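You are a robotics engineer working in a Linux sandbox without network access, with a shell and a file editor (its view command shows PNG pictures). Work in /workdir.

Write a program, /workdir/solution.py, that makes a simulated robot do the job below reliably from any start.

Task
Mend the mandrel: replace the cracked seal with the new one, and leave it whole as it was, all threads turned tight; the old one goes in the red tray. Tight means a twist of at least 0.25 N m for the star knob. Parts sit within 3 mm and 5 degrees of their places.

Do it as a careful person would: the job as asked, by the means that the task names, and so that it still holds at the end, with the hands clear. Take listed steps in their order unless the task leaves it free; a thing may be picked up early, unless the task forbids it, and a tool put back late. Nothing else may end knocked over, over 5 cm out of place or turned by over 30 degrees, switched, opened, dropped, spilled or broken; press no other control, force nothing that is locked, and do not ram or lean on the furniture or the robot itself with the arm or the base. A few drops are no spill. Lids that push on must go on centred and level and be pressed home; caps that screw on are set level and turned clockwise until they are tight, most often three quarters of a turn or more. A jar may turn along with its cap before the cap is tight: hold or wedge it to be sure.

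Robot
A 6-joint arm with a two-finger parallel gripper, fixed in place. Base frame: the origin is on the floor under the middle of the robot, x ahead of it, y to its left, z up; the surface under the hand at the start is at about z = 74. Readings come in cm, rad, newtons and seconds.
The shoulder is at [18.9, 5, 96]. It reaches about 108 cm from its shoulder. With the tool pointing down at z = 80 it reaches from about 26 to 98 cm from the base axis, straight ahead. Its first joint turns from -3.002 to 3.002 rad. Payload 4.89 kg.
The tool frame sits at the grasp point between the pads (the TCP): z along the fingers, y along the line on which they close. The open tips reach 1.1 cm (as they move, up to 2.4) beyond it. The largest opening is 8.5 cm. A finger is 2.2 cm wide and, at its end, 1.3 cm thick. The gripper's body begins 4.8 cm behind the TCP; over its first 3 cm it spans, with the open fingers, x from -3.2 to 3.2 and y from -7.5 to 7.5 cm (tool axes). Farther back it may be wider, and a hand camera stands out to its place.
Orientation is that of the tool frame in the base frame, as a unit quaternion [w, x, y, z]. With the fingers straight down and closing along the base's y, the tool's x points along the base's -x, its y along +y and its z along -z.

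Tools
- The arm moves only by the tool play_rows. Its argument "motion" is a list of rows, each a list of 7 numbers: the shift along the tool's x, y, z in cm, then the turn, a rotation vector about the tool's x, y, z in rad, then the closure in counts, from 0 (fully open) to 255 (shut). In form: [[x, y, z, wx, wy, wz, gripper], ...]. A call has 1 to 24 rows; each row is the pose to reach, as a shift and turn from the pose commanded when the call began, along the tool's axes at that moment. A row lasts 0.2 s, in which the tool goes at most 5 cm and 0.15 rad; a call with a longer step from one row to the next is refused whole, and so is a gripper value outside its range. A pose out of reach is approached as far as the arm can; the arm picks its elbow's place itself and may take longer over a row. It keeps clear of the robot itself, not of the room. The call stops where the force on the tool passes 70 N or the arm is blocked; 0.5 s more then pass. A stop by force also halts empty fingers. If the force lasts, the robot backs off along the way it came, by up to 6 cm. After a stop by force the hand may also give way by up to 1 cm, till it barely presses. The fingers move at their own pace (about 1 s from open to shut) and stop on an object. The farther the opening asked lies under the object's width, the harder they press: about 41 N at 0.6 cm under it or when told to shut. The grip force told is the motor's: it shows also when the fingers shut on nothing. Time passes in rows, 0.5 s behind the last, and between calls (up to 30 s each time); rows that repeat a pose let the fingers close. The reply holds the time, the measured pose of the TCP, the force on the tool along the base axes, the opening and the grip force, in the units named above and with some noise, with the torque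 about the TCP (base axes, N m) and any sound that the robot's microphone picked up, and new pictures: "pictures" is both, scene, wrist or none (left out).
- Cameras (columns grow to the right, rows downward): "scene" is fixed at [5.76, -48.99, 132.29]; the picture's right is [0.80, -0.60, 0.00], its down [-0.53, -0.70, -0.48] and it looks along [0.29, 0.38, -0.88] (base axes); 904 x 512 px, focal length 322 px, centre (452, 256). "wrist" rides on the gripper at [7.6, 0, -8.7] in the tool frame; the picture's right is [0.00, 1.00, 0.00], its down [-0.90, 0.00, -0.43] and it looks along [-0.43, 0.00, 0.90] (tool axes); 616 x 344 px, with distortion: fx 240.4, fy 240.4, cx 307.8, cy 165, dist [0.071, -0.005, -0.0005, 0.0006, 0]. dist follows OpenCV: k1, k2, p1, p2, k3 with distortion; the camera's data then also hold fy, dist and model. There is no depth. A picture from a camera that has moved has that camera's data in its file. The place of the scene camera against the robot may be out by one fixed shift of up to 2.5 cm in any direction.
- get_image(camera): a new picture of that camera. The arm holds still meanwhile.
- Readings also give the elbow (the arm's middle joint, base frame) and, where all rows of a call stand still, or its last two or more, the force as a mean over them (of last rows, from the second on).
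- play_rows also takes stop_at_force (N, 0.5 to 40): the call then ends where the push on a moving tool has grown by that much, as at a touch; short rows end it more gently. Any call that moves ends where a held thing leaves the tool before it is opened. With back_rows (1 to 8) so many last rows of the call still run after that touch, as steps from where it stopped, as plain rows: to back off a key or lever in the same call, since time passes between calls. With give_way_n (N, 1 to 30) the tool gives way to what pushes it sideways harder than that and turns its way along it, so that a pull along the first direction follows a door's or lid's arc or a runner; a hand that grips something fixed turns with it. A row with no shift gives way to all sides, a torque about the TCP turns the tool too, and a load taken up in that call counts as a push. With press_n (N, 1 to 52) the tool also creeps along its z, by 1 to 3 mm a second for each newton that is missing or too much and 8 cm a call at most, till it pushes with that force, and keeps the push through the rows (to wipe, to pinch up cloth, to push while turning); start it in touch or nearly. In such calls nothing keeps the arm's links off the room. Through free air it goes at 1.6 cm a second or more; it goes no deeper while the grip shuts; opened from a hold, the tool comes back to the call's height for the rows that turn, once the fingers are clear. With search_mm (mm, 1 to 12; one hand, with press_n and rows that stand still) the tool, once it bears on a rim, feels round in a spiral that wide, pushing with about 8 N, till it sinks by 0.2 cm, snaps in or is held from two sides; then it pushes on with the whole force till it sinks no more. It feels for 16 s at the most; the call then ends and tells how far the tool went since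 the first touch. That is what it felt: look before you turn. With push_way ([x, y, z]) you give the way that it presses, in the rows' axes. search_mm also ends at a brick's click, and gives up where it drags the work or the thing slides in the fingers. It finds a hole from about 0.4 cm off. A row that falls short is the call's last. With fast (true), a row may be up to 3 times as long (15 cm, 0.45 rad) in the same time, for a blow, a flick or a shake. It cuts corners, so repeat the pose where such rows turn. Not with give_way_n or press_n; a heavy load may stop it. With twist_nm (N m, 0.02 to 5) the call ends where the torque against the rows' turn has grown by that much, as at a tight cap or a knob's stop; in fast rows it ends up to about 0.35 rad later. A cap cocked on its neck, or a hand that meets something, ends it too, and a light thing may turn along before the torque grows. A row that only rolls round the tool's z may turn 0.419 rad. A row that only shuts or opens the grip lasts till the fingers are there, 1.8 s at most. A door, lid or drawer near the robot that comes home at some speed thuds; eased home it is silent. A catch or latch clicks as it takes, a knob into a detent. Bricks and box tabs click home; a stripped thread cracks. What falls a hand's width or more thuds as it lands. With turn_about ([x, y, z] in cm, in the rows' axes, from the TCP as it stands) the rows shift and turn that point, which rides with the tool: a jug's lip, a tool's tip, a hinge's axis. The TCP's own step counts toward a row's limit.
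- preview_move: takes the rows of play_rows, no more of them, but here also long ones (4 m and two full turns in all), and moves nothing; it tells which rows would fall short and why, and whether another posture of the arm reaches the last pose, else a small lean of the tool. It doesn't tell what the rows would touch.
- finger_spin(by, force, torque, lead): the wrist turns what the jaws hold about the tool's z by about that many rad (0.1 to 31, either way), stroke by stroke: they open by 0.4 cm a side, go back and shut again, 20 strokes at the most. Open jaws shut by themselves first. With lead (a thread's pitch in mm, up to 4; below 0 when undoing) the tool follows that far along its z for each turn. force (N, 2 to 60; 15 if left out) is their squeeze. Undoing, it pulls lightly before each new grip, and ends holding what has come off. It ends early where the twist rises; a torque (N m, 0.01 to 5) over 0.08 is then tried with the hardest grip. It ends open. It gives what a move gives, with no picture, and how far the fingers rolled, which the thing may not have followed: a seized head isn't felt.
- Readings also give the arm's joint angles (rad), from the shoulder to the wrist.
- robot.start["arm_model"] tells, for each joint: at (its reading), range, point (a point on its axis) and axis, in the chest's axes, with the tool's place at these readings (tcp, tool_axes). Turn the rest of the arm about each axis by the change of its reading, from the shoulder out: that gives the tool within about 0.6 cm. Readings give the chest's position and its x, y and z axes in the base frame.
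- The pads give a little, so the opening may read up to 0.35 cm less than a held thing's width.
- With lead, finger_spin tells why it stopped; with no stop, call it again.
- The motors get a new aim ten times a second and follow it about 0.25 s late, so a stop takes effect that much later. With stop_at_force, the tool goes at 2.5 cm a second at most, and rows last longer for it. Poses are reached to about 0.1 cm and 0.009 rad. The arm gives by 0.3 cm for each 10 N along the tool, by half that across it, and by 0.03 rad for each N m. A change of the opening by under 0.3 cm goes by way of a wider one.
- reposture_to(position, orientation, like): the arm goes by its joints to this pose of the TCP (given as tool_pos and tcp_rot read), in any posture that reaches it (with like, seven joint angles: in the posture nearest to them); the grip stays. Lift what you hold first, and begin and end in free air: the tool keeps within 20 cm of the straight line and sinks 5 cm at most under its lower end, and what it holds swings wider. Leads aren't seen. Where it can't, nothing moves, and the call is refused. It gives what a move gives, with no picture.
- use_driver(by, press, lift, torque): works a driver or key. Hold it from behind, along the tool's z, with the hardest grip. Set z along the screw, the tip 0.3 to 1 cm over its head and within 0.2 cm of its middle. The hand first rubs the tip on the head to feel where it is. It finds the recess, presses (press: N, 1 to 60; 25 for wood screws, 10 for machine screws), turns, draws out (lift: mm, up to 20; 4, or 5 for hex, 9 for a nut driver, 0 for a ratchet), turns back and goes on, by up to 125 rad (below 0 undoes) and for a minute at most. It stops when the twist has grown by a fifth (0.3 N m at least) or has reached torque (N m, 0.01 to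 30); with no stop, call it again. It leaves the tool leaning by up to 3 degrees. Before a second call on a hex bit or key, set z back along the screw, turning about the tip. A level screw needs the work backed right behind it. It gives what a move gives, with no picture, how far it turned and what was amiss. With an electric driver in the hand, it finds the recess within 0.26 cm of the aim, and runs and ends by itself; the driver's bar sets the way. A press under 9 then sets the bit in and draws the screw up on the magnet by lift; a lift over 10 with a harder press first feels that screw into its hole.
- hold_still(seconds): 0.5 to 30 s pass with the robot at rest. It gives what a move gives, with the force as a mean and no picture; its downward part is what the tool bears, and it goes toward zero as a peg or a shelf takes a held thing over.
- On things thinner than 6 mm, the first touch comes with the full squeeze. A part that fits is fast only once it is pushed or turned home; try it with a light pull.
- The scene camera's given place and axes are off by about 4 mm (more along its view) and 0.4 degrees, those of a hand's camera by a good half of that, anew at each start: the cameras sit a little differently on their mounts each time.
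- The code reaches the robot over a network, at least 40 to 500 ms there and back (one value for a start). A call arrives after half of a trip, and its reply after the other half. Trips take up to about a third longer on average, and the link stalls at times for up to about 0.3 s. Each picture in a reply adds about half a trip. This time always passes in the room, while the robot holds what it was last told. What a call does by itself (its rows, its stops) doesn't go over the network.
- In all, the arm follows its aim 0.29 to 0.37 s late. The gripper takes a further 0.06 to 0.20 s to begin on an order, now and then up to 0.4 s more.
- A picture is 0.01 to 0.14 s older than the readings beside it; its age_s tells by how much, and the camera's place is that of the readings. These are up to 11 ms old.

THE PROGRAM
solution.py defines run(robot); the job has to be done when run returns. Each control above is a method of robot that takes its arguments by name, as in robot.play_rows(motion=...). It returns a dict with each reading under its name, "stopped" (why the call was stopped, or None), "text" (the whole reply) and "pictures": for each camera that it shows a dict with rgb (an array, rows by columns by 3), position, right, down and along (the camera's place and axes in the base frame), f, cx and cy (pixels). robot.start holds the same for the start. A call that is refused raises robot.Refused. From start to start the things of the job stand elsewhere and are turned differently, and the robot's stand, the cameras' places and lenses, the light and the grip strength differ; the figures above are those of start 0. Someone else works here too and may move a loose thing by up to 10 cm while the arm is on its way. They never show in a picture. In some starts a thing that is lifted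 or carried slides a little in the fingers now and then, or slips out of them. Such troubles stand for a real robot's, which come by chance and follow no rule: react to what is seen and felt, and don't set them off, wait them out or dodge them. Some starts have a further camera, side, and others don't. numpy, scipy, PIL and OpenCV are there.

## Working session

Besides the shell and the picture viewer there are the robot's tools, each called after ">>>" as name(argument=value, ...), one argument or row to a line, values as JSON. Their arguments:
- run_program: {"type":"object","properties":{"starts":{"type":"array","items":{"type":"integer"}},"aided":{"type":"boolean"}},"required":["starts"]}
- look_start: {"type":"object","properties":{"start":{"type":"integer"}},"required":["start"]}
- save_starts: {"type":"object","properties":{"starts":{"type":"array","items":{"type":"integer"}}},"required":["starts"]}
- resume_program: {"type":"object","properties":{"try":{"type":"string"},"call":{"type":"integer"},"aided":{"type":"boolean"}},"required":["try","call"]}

Start 0 reads:
time_s: 0.0
tool_pos: [34.94, -37.25, 106.01]
tcp_rot: [0.0, 0.0, 1.0, 0.0]
wrist_force: [0.2, 0.0, -0.3]
ft_torque: [0.03, -0.01, 0.0]
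grip_width: 8.53
grip_force: 0.1
joint angles: [-1.199, -0.075, 0.0, 1.854, 1.778, 1.571, -1.199]
elbow: [5.35, 3.36, 138.26]
chest position: [-0.0, 0.02, 96.03]
chest axes: [[1.0, 0.0, 0.0], [0.0, 1.0, 0.0], [0.0, 0.0, 1.0]]
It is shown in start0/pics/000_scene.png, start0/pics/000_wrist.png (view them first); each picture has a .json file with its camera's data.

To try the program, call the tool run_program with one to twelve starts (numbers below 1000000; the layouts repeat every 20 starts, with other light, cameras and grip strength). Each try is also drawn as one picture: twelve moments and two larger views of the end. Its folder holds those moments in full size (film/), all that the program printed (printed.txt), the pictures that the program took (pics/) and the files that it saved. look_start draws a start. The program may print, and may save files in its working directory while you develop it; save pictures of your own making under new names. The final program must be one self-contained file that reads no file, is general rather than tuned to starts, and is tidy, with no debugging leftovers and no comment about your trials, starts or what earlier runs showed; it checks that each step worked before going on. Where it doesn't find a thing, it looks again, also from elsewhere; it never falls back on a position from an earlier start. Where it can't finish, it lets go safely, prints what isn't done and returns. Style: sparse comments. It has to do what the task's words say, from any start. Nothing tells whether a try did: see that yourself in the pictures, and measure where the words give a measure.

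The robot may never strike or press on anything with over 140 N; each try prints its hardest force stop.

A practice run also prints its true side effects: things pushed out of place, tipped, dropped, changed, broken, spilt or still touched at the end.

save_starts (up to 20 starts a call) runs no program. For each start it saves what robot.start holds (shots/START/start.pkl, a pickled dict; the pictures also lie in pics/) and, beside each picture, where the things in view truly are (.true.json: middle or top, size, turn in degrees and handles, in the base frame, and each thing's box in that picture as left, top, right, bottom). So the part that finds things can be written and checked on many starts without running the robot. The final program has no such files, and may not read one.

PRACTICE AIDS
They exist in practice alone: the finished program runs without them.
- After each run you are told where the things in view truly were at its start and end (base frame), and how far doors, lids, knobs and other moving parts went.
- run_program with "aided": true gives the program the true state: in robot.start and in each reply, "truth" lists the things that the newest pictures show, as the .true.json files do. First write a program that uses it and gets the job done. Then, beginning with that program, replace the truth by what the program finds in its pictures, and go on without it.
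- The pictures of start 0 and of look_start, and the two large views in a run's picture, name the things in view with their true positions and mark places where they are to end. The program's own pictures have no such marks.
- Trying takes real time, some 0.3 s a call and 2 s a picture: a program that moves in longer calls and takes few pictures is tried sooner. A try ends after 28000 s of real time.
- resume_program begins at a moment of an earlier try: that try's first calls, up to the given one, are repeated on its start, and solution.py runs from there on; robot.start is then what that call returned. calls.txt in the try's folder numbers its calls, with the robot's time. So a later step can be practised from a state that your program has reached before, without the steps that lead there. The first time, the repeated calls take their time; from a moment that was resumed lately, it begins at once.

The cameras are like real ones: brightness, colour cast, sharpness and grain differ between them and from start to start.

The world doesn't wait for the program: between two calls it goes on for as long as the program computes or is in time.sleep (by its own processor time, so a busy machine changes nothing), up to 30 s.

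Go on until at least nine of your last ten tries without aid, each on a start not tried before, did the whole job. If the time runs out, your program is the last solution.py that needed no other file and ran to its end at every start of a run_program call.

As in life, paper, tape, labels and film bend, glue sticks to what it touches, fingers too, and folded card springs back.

```bash
cd /workdir; ls -laR . | head -50; cat start0/pics/*.json; nproc; free -g; python3 -c "import cv2, scipy, numpy; print(cv2.__version__, scipy.__version__, numpy.__version__)"
```

```text
.:
total 16
drwxr-xr-x  4 agent agent 4096 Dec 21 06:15 .
drwxr-xr-x 22 root  root  4096 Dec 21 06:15 ..
drwxr-xr-x  2 agent agent 4096 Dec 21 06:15 pics
drwxr-xr-x  3 agent agent 4096 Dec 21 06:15 start0

./pics:
total 8
drwxr-xr-x 2 agent agent 4096 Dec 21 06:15 .
drwxr-xr-x 4 agent agent 4096 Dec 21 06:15 ..

./start0:
total 12
drwxr-xr-x 3 agent agent 4096 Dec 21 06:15 .
drwxr-xr-x 4 agent agent 4096 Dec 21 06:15 ..
drwxr-xr-x 2 agent agent 4096 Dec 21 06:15 pics

./start0/pics:
total 856
drwxr-xr-x 2 agent agent   4096 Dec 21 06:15 .
drwxr-xr-x 3 agent agent   4096 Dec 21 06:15 ..
-rw-r--r-- 1 agent agent    194 Jan  1  1970 000_scene.json
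-rw-r--r-- 1 agent agent 602574 Jan  1  1970 000_scene.png
-rw-r--r-- 1 agent agent    268 Jan  1  1970 000_wrist.json
-rw-r--r-- 1 agent agent 249871 Jan  1  1970 000_wrist.png
{"position": [5.76, -48.99, 132.29], "right": [0.7985, -0.602, 0.0], "down": [-0.5285, -0.701, -0.4789], "along": [0.2883, 0.3824, -0.8779], "f": 322.4, "cx": 452.0, "cy": 256.0, "age_s": 0.044}{"position": [27.43, -37.27, 114.92], "right": [-0.0008, 1.0, 0.0], "down": [0.9023, 0.0006, 0.4311], "along": [0.4311, 0.0003, -0.9023], "f": 240.4, "cx": 307.8, "cy": 165.0, "fy": 240.4, "dist": [0.071, -0.005, -0.0005, 0.0006, 0], "model": "radial", "age_s": 0.047}2
               total        used        free      shared  buff/cache   available
Mem:               3           0           3           0           0           3
Swap:              0           0           0
4.12.0 1.16.1 2.3.5
```

View /workdir/start0/pics/000_scene.png

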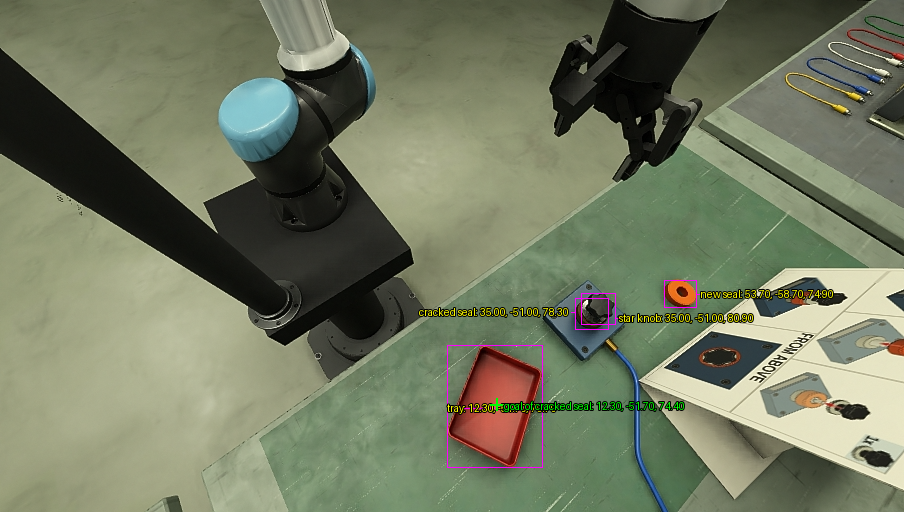

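View /workdir/start0/pics/000_wrist.png

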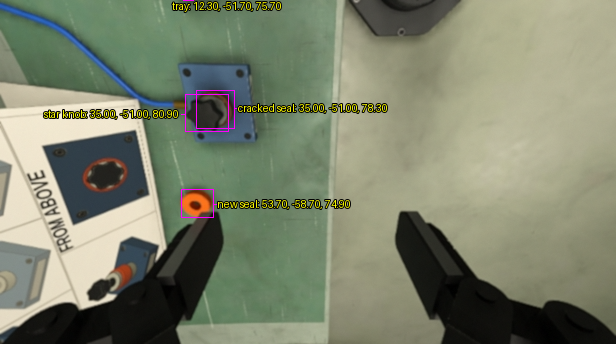

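>>> save_starts(
  starts=[0,1,2,3,4,5,6,7,8,9,10,11,12,13,14,15,16,17,18,19],
)

```text
shots/0: start.pkl, pics/000_scene.true.json, pics/000_wrist.true.json
shots/1: start.pkl, pics/000_scene.true.json, pics/000_wrist.true.json
shots/2: start.pkl, pics/000_scene.true.json, pics/000_wrist.true.json
shots/3: start.pkl, pics/000_scene.true.json, pics/000_wrist.true.json
shots/4: start.pkl, pics/000_scene.true.json, pics/000_wrist.true.json
shots/5: start.pkl, pics/000_scene.true.json, pics/000_wrist.true.json
shots/6: start.pkl, pics/000_scene.true.json, pics/000_wrist.true.json
shots/7: start.pkl, pics/000_scene.true.json, pics/000_wrist.true.json
shots/8: start.pkl, pics/000_scene.true.json, pics/000_wrist.true.json
shots/9: start.pkl, pics/000_scene.true.json, pics/000_wrist.true.json
shots/10: start.pkl, pics/000_scene.true.json, pics/000_wrist.true.json
shots/11: start.pkl, pics/000_scene.true.json, pics/000_wrist.true.json
shots/12: start.pkl, pics/000_scene.true.json, pics/000_wrist.true.json
shots/13: start.pkl, pics/000_scene.true.json, pics/000_wrist.true.json
shots/14: start.pkl, pics/000_scene.true.json, pics/000_wrist.true.json
shots/15: start.pkl, pics/000_scene.true.json, pics/000_wrist.true.json
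shots/16: start.pkl, pics/000_scene.true.json, pics/000_wrist.true.json
shots/17: start.pkl, pics/000_scene.true.json, pics/000_wrist.true.json
shots/18: start.pkl, pics/000_scene.true.json, pics/000_wrist.true.json
shots/19: start.pkl, pics/000_scene.true.json, pics/000_wrist.true.json
```

>>> look_start(
  start=1,
)

```text
time_s: 0.0
tool_pos: [21.01, -49.81, 109.88]
tcp_rot: [0.0, 0.0, 1.0, 0.0]
wrist_force: [-0.2, -0.1, 0.1]
ft_torque: [-0.01, -0.03, 0.01]
grip_width: 8.53
grip_force: 0.0
joint angles: [-1.541, 0.031, 0.0, 1.653, 1.684, 1.571, -1.541]
elbow: [6.45, -1.38, 138.76]
chest position: [-0.19, -0.02, 95.95]
chest axes: [[1.0, 0.0, 0.0], [0.0, 1.0, 0.0], [0.0, 0.0, 1.0]]
pictures: runs/002_start1/pics/000_scene.png, runs/002_start1/pics/000_wrist.png
```

```bash
cd /workdir; ls shots/1 shots/1/pics runs/*; cat shots/0/pics/000_scene.true.json; echo; cat shots/0/pics/000_wrist.true.json; python3 -c "
import pickle
d=pickle.load(open('shots/0/start.pkl','rb'))
for k,v in d.items():
    if k=='pictures':
        for c,p in v.items():
            print(c,{a:(b if a!='rgb' else b.shape) for a,b in p.items()})
    else: print(k,v)
"
```

```text
runs/002_start1:
pics

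shots/1:
pics
start.pkl

shots/1/pics:
000_scene.json
000_scene.png
000_scene.true.json
000_wrist.json
000_wrist.png
000_wrist.true.json
{"time_s": 0.0, "things": [{"name": "new seal", "centre": [53.7, -58.7, 74.9], "size": [5.2, 5.2, 1.8], "yaw": -89.0, "tilt": 0, "foot_top_z": [74.0, 75.8], "box": [664, 280, 696, 307]}, {"name": "star knob", "centre": [35.0, -51.0, 80.9], "size": [4.4, 4.5, 3.5], "yaw": -180.0, "tilt": 0, "foot_top_z": [79.2, 82.7], "box": [581, 293, 615, 324]}, {"name": "cracked seal", "centre": [35.0, -51.0, 78.3], "size": [5.2, 5.2, 1.8], "yaw": -180.0, "tilt": 0, "foot_top_z": [77.4, 79.2], "box": [575, 298, 608, 329]}, {"name": "red tray", "top": [12.3, -51.7, 74.4], "size": [14.4, 10.4], "yaw": -151.0}, {"name": "tray", "centre": [12.3, -51.7, 75.7], "size": [15.0, 11.0, 3.5], "yaw": -151.0, "tilt": 0, "foot_top_z": [74.0, 77.5], "box": [447, 345, 542, 467]}]}
{"time_s": 0.0, "things": [{"name": "new seal", "centre": [53.7, -58.7, 74.9], "size": [5.2, 5.2, 1.8], "yaw": -89.0, "tilt": 0, "foot_top_z": [74.0, 75.8], "box": [181, 189, 213, 217]}, {"name": "star knob", "centre": [35.0, -51.0, 80.9], "size": [4.4, 4.5, 3.5], "yaw": -180.0, "tilt": 0, "foot_top_z": [79.2, 82.7], "box": [185, 94, 228, 131]}, {"name": "cracked seal", "centre": [35.0, -51.0, 78.3], "size": [5.2, 5.2, 1.8], "yaw": -180.0, "tilt": 0, "foot_top_z": [77.4, 79.2], "box": [196, 90, 234, 128]}, {"name": "red tray", "top": [12.3, -51.7, 74.4], "size": [14.4, 10.4], "yaw": -151.0}, {"name": "tray", "centre": [12.3, -51.7, 75.7], "size": [15.0, 11.0, 3.5], "yaw": -151.0, "tilt": 0, "foot_top_z": [74.0, 77.5], "box": [172, -18, 214, -1]}]}stopped None
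text time_s: 0.0
tool_pos: [34.94, -37.25, 106.01]
tcp_rot: [0.0, 0.0, 1.0, 0.0]
wrist_force: [0.2, 0.0, -0.3]
ft_torque: [0.03, -0.01, 0.0]
grip_width: 8.53
grip_force: 0.1
joint angles: [-1.199, -0.075, 0.0, 1.854, 1.778, 1.571, -1.199]
elbow: [5.35, 3.36, 138.26]
chest position: [-0.0, 0.02, 96.03]
chest axes: [[1.0, 0.0, 0.0], [0.0, 1.0, 0.0], [0.0, 0.0, 1.0]]
time_s 0.0
tool_pos [34.94, -37.25, 106.01]
tcp_rot [0.0, 0.0, 1.0, 0.0]
wrist_force [0.2, 0.0, -0.3]
ft_torque [0.03, -0.01, 0.0]
grip_width 8.53
grip_force 0.1
joint angles [-1.199, -0.075, 0.0, 1.854, 1.778, 1.571, -1.199]
elbow [5.35, 3.36, 138.26]
chest position [-0.0, 0.02, 96.03]
chest axes [[1.0, 0.0, 0.0], [0.0, 1.0, 0.0], [0.0, 0.0, 1.0]]
scene {'position': array([  5.76, -48.99, 132.29]), 'right': array([ 0.7985, -0.602 ,  0.    ]), 'down': array([-0.5285, -0.701 , -0.4789]), 'along': array([ 0.2883,  0.3824, -0.8779]), 'f': 322.4, 'cx': 452.0, 'cy': 256.0, 'age_s': 0.044, 'rgb': (512, 904, 3)}
wrist {'position': array([ 27.43, -37.27, 114.92]), 'right': array([-8.e-04,  1.e+00,  0.e+00]), 'down': array([9.023e-01, 6.000e-04, 4.311e-01]), 'along': array([ 4.311e-01,  3.000e-04, -9.023e-01]), 'f': 240.4, 'cx': 307.8, 'cy': 165.0, 'fy': 240.4, 'dist': array([ 0.071 , -0.005 , -0.0005,  0.0006,  0.    ]), 'model': 'radial', 'age_s': 0.047, 'rgb': (344, 616, 3)}
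```

View /workdir/runs/002_start1/pics/000_scene.png

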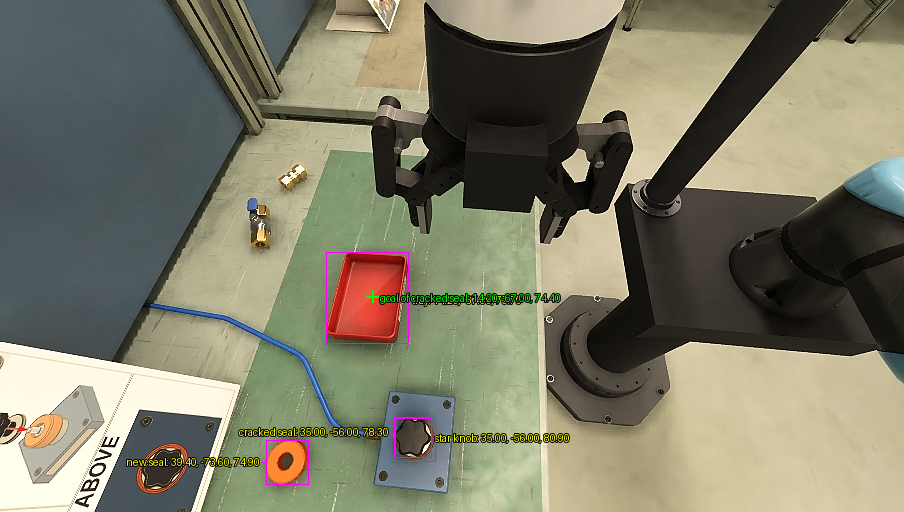

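View /workdir/runs/002_start1/pics/000_wrist.png

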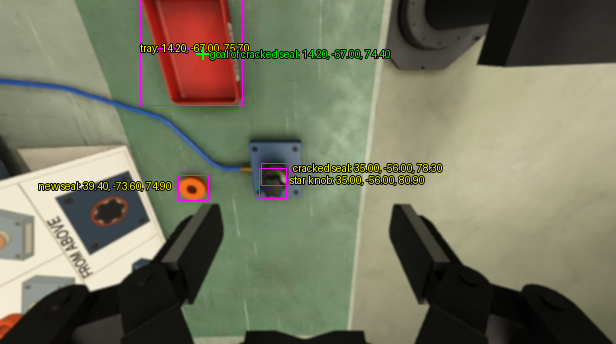

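```bash
cd /workdir; mkdir -p dev; cat > dev/sheet.py <<'E'
import pickle, json, cv2, numpy as np
for s in range(20):
    d=pickle.load(open(f'shots/{s}/start.pkl','rb'))
    t=json.load(open(f'shots/{s}/pics/000_scene.true.json'))['things']
    print(s, d['tool_pos'], d['tcp_rot'], list(d['pictures']), d['pictures']['scene']['position'], d['pictures']['scene']['f'], d['pictures']['wrist']['f'], d['chest position'])
    for x in t:
        print('    ', x['name'], x.get('centre',x.get('top')), x['size'], x['yaw'], x.get('foot_top_z'))
for k in range(5):
    ims=[]
    for s in range(4*k,4*k+4):
        d=pickle.load(open(f'shots/{s}/start.pkl','rb'))
        im=d['pictures']['scene']['rgb'][:,:,::-1].copy()
        cv2.putText(im,str(s),(10,40),0,1.2,(0,255,255),3)
        ims.append(im)
    cv2.imwrite(f'dev/sheet{k}.png',np.vstack([np.hstack(ims[:2]),np.hstack(ims[2:])]))
E
python3 dev/sheet.py
```

```text
0 [34.94, -37.25, 106.01] [0.0, 0.0, 1.0, 0.0] ['scene', 'wrist'] [  5.76 -48.99 132.29] 322.4 240.4 [-0.0, 0.02, 96.03]
     new seal [53.7, -58.7, 74.9] [5.2, 5.2, 1.8] -89.0 [74.0, 75.8]
     star knob [35.0, -51.0, 80.9] [4.4, 4.5, 3.5] -180.0 [79.2, 82.7]
     cracked seal [35.0, -51.0, 78.3] [5.2, 5.2, 1.8] -180.0 [77.4, 79.2]
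     red tray [12.3, -51.7, 74.4] [14.4, 10.4] -151.0 None
     tray [12.3, -51.7, 75.7] [15.0, 11.0, 3.5] -151.0 [74.0, 77.5]
1 [21.01, -49.81, 109.88] [0.0, 0.0, 1.0, 0.0] ['scene', 'wrist'] [ 38.72 -50.11 132.32] 350.9 240.4 [-0.19, -0.02, 95.95]
     new seal [39.4, -73.6, 74.9] [5.2, 5.2, 1.8] -117.0 [74.0, 75.8]
     star knob [35.0, -56.0, 80.9] [4.4, 4.5, 3.5] -180.0 [79.2, 82.7]
     cracked seal [35.0, -56.0, 78.3] [5.2, 5.2, 1.8] -180.0 [77.4, 79.2]
     red tray [14.2, -67.0, 74.4] [14.4, 10.4] -179.0 None
     tray [14.2, -67.0, 75.7] [15.0, 11.0, 3.5] -179.0 [74.0, 77.5]
2 [9.54, -49.27, 107.53] [-0.001, 0.0, 1.0, 0.0] ['scene', 'wrist'] [ 21.87 -64.48 132.04] 283.8 240.4 [0.05, -0.01, 96.01]
     new seal [48.7, -56.4, 74.9] [5.2, 5.2, 1.8] 89.0 [74.0, 75.8]
     star knob [45.0, -46.0, 80.9] [4.4, 4.5, 3.5] -180.0 [79.2, 82.7]
     cracked seal [45.0, -46.0, 78.3] [5.2, 5.2, 1.8] -180.0 [77.4, 79.2]
     red tray [27.5, -42.0, 74.4] [14.4, 10.4] 156.0 None
     tray [27.5, -42.0, 75.7] [15.0, 11.0, 3.5] 156.0 [74.0, 77.5]Traceback (most recent call last):
  File "/workdir/dev/sheet.py", line 7, in <module>
    print('    ', x['name'], x.get('centre',x.get('top')), x['size'], x['yaw'], x.get('foot_top_z'))
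                                                           ~^^^^^^^^
KeyError: 'size'
```

View /workdir/dev/sheet0.png

```text
The path /workdir/dev/sheet0.png does not exist. Please provide a valid path.
```

```bash
cd /workdir; cat shots/2/pics/000_scene.true.json; echo; sed -i "s/x\['size'\], x\['yaw'\]/x.get('size'), x.get('yaw')/" dev/sheet.py; python3 dev/sheet.py | grep -v 'red tray'
```

```text
{"time_s": 0.0, "things": [{"name": "new seal", "centre": [48.7, -56.4, 74.9], "size": [5.2, 5.2, 1.8], "yaw": 89.0, "tilt": 0, "foot_top_z": [74.0, 75.8], "box": [566, 287, 595, 313]}, {"name": "star knob", "centre": [45.0, -46.0, 80.9], "size": [4.4, 4.5, 3.5], "yaw": -180.0, "tilt": 0, "foot_top_z": [79.2, 82.7], "box": [569, 225, 600, 253]}, {"name": "cracked seal", "centre": [45.0, -46.0, 78.3], "size": [5.2, 5.2, 1.8], "yaw": -180.0, "tilt": 0, "foot_top_z": [77.4, 79.2], "box": [563, 229, 592, 257]}, {"name": "red tray", "top": [27.5, -42.0, 74.4], "size": [14.4, 10.4], "yaw": 156.0}, {"name": "tray", "centre": [27.5, -42.0, 75.7], "size": [15.0, 11.0, 3.5], "yaw": 156.0, "tilt": 0, "foot_top_z": [74.0, 77.5], "box": [451, 167, 538, 249]}, {"name": "ball valve lever", "centre": [10.6, -81.5, 78.8], "handles": [[9.2, -82.0, 79.1]], "moves": "turns", "axis": [0.0, 0.0, -1.0], "pivot": [12.0, -81.0, 78.5], "now": 0.0, "shut_open": [90.0, 0.0], "box": [338, 381, 366, 394]}, {"name": "ball valve", "centre": [12.0, -81.0, 76.2], "size": [8.5, 3.4, 4.4], "yaw": -160.0, "tilt": 0, "foot_top_z": [74.0, 78.4], "box": [342, 371, 392, 392]}]}
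0 [34.94, -37.25, 106.01] [0.0, 0.0, 1.0, 0.0] ['scene', 'wrist'] [  5.76 -48.99 132.29] 322.4 240.4 [-0.0, 0.02, 96.03]
     new seal [53.7, -58.7, 74.9] [5.2, 5.2, 1.8] -89.0 [74.0, 75.8]
     star knob [35.0, -51.0, 80.9] [4.4, 4.5, 3.5] -180.0 [79.2, 82.7]
     cracked seal [35.0, -51.0, 78.3] [5.2, 5.2, 1.8] -180.0 [77.4, 79.2]
     tray [12.3, -51.7, 75.7] [15.0, 11.0, 3.5] -151.0 [74.0, 77.5]
1 [21.01, -49.81, 109.88] [0.0, 0.0, 1.0, 0.0] ['scene', 'wrist'] [ 38.72 -50.11 132.32] 350.9 240.4 [-0.19, -0.02, 95.95]
     new seal [39.4, -73.6, 74.9] [5.2, 5.2, 1.8] -117.0 [74.0, 75.8]
     star knob [35.0, -56.0, 80.9] [4.4, 4.5, 3.5] -180.0 [79.2, 82.7]
     cracked seal [35.0, -56.0, 78.3] [5.2, 5.2, 1.8] -180.0 [77.4, 79.2]
     tray [14.2, -67.0, 75.7] [15.0, 11.0, 3.5] -179.0 [74.0, 77.5]
2 [9.54, -49.27, 107.53] [-0.001, 0.0, 1.0, 0.0] ['scene', 'wrist'] [ 21.87 -64.48 132.04] 283.8 240.4 [0.05, -0.01, 96.01]
     new seal [48.7, -56.4, 74.9] [5.2, 5.2, 1.8] 89.0 [74.0, 75.8]
     star knob [45.0, -46.0, 80.9] [4.4, 4.5, 3.5] -180.0 [79.2, 82.7]
     cracked seal [45.0, -46.0, 78.3] [5.2, 5.2, 1.8] -180.0 [77.4, 79.2]
     tray [27.5, -42.0, 75.7] [15.0, 11.0, 3.5] 156.0 [74.0, 77.5]
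     ball valve lever [10.6, -81.5, 78.8] None None None
     ball valve [12.0, -81.0, 76.2] [8.5, 3.4, 4.4] -160.0 [74.0, 78.4]
3 [40.33, -36.0, 101.53] [0.0, 0.0, 1.0, 0.0] ['scene', 'wrist'] [ 22.05 -49.4  132.04] 323.5 240.4 [-0.04, 0.08, 96.06]
     new seal [52.0, -54.8, 74.9] [5.2, 5.2, 1.8] 129.0 [74.0, 75.8]
     star knob [40.0, -46.0, 80.9] [4.4, 4.5, 3.5] -180.0 [79.2, 82.7]
     cracked seal [40.0, -46.0, 78.3] [5.2, 5.2, 1.8] -180.0 [77.4, 79.2]
     tray [22.2, -47.5, 75.7] [15.0, 11.0, 3.5] 162.0 [74.0, 77.5]
4 [11.09, -51.3, 107.71] [-0.001, 0.0, 1.0, 0.0] ['scene', 'wrist'] [ 38.9  -64.07 132.41] 274.5 240.4 [0.01, -0.01, 96.01]
     new seal [59.1, -49.7, 74.9] [5.2, 5.2, 1.8] 83.0 [74.0, 75.8]
     star knob [45.0, -51.0, 80.9] [4.4, 4.5, 3.5] -180.0 [79.2, 82.7]
     cracked seal [45.0, -51.0, 78.3] [5.2, 5.2, 1.8] -180.0 [77.4, 79.2]
     tray [26.8, -45.5, 75.7] [15.0, 11.0, 3.5] 148.0 [74.0, 77.5]
5 [10.6, -42.36, 105.29] [0.0, 0.001, 1.0, 0.0] ['scene', 'wrist'] [ 40.29 -63.62 148.39] 411.9 240.4 [0.08, 0.07, 96.03]
     new seal [63.2, -54.0, 74.9] [5.2, 5.2, 1.8] 85.0 [74.0, 75.8]
     star knob [50.0, -51.0, 80.9] [4.4, 4.5, 3.5] -180.0 [79.2, 82.7]
     cracked seal [50.0, -51.0, 78.3] [5.2, 5.2, 1.8] -180.0 [77.4, 79.2]
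     tray [32.1, -41.5, 75.7] [15.0, 11.0, 3.5] -164.0 [74.0, 77.5]
6 [41.37, -13.7, 101.49] [-0.001, 0.0, 1.0, 0.0] ['scene', 'wrist'] [  6.74 -49.75 148.66] 327.8 240.4 [0.01, -0.06, 95.9]
     new seal [71.8, -64.9, 74.9] [5.2, 5.2, 1.8] -151.0 [74.0, 75.8]
     star knob [50.0, -51.0, 80.9] [4.4, 4.5, 3.5] 180.0 [79.2, 82.7]
     cracked seal [50.0, -51.0, 78.3] [5.2, 5.2, 1.8] 180.0 [77.4, 79.2]
7 [38.83, -36.74, 101.3] [0.0, 0.0, 1.0, 0.001] ['scene', 'wrist'] [ 38.82  63.57 148.74] 331.4 240.4 [-0.02, 0.0, 95.98]
     new seal [58.6, -64.8, 74.9] [5.2, 5.2, 1.8] 119.0 [74.0, 75.8]
     star knob [40.0, -56.0, 80.9] [4.4, 4.5, 3.5] -180.0 [79.2, 82.7]
     cracked seal [40.0, -56.0, 78.3] [5.2, 5.2, 1.8] -180.0 [77.4, 79.2]
     tray [21.3, -62.3, 75.7] [15.0, 11.0, 3.5] 169.0 [74.0, 77.5]
8 [36.41, -46.77, 106.52] [0.0, 0.001, 1.0, 0.0] ['scene', 'wrist'] [ 21.84 -65.12 147.98] 288.6 240.4 [-0.06, -0.02, 96.04]
     new seal [61.4, -49.7, 74.9] [5.2, 5.2, 1.8] 6.0 [74.0, 75.8]
     star knob [50.0, -51.0, 80.9] [4.4, 4.5, 3.5] -180.0 [79.2, 82.7]
     cracked seal [50.0, -51.0, 78.3] [5.2, 5.2, 1.8] -180.0 [77.4, 79.2]
     tray [34.6, -49.5, 75.7] [15.0, 11.0, 3.5] 176.0 [74.0, 77.5]
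9 [62.18, -13.53, 101.46] [0.0, -0.001, 1.0, -0.001] ['scene', 'wrist'] [ 40.41 -63.65 132.39] 308.1 240.4 [0.08, 0.03, 95.89]
     new seal [53.9, -57.4, 74.9] [5.2, 5.2, 1.8] -86.0 [74.0, 75.8]
     star knob [35.0, -51.0, 80.9] [4.4, 4.5, 3.5] -180.0 [79.2, 82.7]
     cracked seal [35.0, -51.0, 78.3] [5.2, 5.2, 1.8] -180.0 [77.4, 79.2]
10 [51.39, -29.3, 108.79] [0.0, 0.001, 1.0, -0.001] ['scene', 'wrist'] [ 41.64  63.83 132.92] 274.5 240.4 [-0.05, 0.14, 95.95]
     new seal [35.6, -32.8, 74.9] [5.2, 5.2, 1.8] 123.0 [74.0, 75.8]
     star knob [45.0, -46.0, 80.9] [4.4, 4.5, 3.5] 180.0 [79.2, 82.7]
     cracked seal [45.0, -46.0, 78.3] [5.2, 5.2, 1.8] 180.0 [77.4, 79.2]
11 [41.5, -17.91, 106.15] [0.0, 0.0, 1.0, -0.001] ['scene', 'wrist'] [ 20.82  47.77 133.89] 327.1 240.4 [-0.07, -0.02, 96.02]
     new seal [55.7, -62.7, 74.9] [5.2, 5.2, 1.8] 122.0 [74.0, 75.8]
     star knob [40.0, -56.0, 80.9] [4.4, 4.5, 3.5] 180.0 [79.2, 82.7]
     cracked seal [40.0, -56.0, 78.3] [5.2, 5.2, 1.8] 180.0 [77.4, 79.2]
12 [0.88, -55.96, 110.92] [0.0, 0.0, 1.0, 0.001] ['scene', 'wrist'] [ 38.47 -49.72 132.49] 306.8 240.4 [0.13, -0.1, 95.93]
     new seal [38.3, -46.3, 74.9] [5.2, 5.2, 1.8] -38.0 [74.0, 75.8]
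     star knob [30.0, -56.0, 80.9] [4.4, 4.5, 3.5] -180.0 [79.2, 82.7]
     cracked seal [30.0, -56.0, 78.3] [5.2, 5.2, 1.8] -180.0 [77.4, 79.2]
     tray [6.6, -62.9, 75.7] [15.0, 11.0, 3.5] -164.0 [74.0, 77.5]
13 [43.44, -39.62, 108.73] [0.0, -0.001, 1.0, 0.0] ['scene', 'wrist'] [ 40.56 -64.79 132.04] 274.5 240.4 [0.04, 0.03, 95.95]
     new seal [43.3, -67.0, 74.9] [5.2, 5.2, 1.8] -49.0 [74.0, 75.8]
     star knob [35.0, -56.0, 80.9] [4.4, 4.5, 3.5] -180.0 [79.2, 82.7]
     cracked seal [35.0, -56.0, 78.3] [5.2, 5.2, 1.8] -180.0 [77.4, 79.2]
     tray [19.2, -48.4, 75.7] [15.0, 11.0, 3.5] 160.0 [74.0, 77.5]
14 [26.53, -36.35, 104.47] [0.0, 0.0, 1.0, -0.001] ['scene', 'wrist'] [  6.49 -65.71 148.56] 332.5 240.4 [-0.08, 0.05, 95.99]
     new seal [74.1, -55.4, 74.9] [5.2, 5.2, 1.8] -154.0 [74.0, 75.8]
     star knob [50.0, -61.0, 80.9] [4.4, 4.5, 3.5] -180.0 [79.2, 82.7]
     cracked seal [50.0, -61.0, 78.3] [5.2, 5.2, 1.8] -180.0 [77.4, 79.2]
     tray [30.0, -65.9, 75.7] [15.0, 11.0, 3.5] -168.0 [74.0, 77.5]
15 [7.53, -51.58, 110.48] [0.0, 0.0, 1.0, 0.0] ['scene', 'wrist'] [ 39.6  -64.34 148.09] 367.4 240.4 [-0.07, -0.04, 95.97]
     new seal [68.9, -37.7, 74.9] [5.2, 5.2, 1.8] -142.0 [74.0, 75.8]
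     star knob [50.0, -46.0, 80.9] [4.4, 4.5, 3.5] -180.0 [79.2, 82.7]
     cracked seal [50.0, -46.0, 78.3] [5.2, 5.2, 1.8] -180.0 [77.4, 79.2]
     tray [32.6, -56.9, 75.7] [15.0, 11.0, 3.5] 176.0 [74.0, 77.5]
     ball valve lever [15.6, -81.5, 78.8] None None None
     brass coupling [4.0, -79.0, 75.4] [5.2, 3.1, 2.7] 150.0 [74.0, 76.7]
16 [35.6, -39.52, 107.96] [0.001, 0.0, 1.0, 0.0] ['scene', 'wrist'] [ 22.68 -63.82 132.36] 321.8 240.4 [-0.07, -0.01, 96.02]
     new seal [51.7, -50.8, 74.9] [5.2, 5.2, 1.8] 173.0 [74.0, 75.8]
     star knob [40.0, -51.0, 80.9] [4.4, 4.5, 3.5] -180.0 [79.2, 82.7]
     cracked seal [40.0, -51.0, 78.3] [5.2, 5.2, 1.8] -180.0 [77.4, 79.2]
     tray [17.6, -55.8, 75.7] [15.0, 11.0, 3.5] 141.0 [74.0, 77.5]
17 [47.62, -11.87, 102.69] [0.0, 0.0, 1.0, 0.0] ['scene', 'wrist'] [ 39.19 -49.17 148.24] 325.6 240.4 [0.04, -0.03, 95.91]
     new seal [55.9, -42.1, 74.9] [5.2, 5.2, 1.8] 31.0 [74.0, 75.8]
     star knob [40.0, -46.0, 80.9] [4.4, 4.5, 3.5] -180.0 [79.2, 82.7]
     cracked seal [40.0, -46.0, 78.3] [5.2, 5.2, 1.8] -180.0 [77.4, 79.2]
18 [18.96, -39.06, 109.58] [0.0, -0.001, 1.0, -0.001] ['scene', 'wrist'] [  6.16 -64.3  132.35] 364.6 240.4 [0.03, -0.02, 96.01]
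     new seal [54.3, -63.9, 74.9] [5.2, 5.2, 1.8] -52.0 [74.0, 75.8]
     star knob [40.0, -56.0, 80.9] [4.4, 4.5, 3.5] 180.0 [79.2, 82.7]
     cracked seal [40.0, -56.0, 78.3] [5.2, 5.2, 1.8] 180.0 [77.4, 79.2]
     tray [17.2, -64.9, 75.7] [15.0, 11.0, 3.5] 164.0 [74.0, 77.5]
19 [35.95, -27.97, 102.27] [0.0, 0.0, 1.0, 0.0] ['scene', 'wrist'] [  6.21 -65.09 148.27] 321.2 240.4 [0.21, 0.01, 96.02]
     new seal [46.6, -54.3, 74.9] [5.2, 5.2, 1.8] -145.0 [74.0, 75.8]
     star knob [35.0, -51.0, 80.9] [4.4, 4.5, 3.5] -180.0 [79.2, 82.7]
     cracked seal [35.0, -51.0, 78.3] [5.2, 5.2, 1.8] -180.0 [77.4, 79.2]
     tray [12.6, -52.7, 75.7] [15.0, 11.0, 3.5] 152.0 [74.0, 77.5]
```

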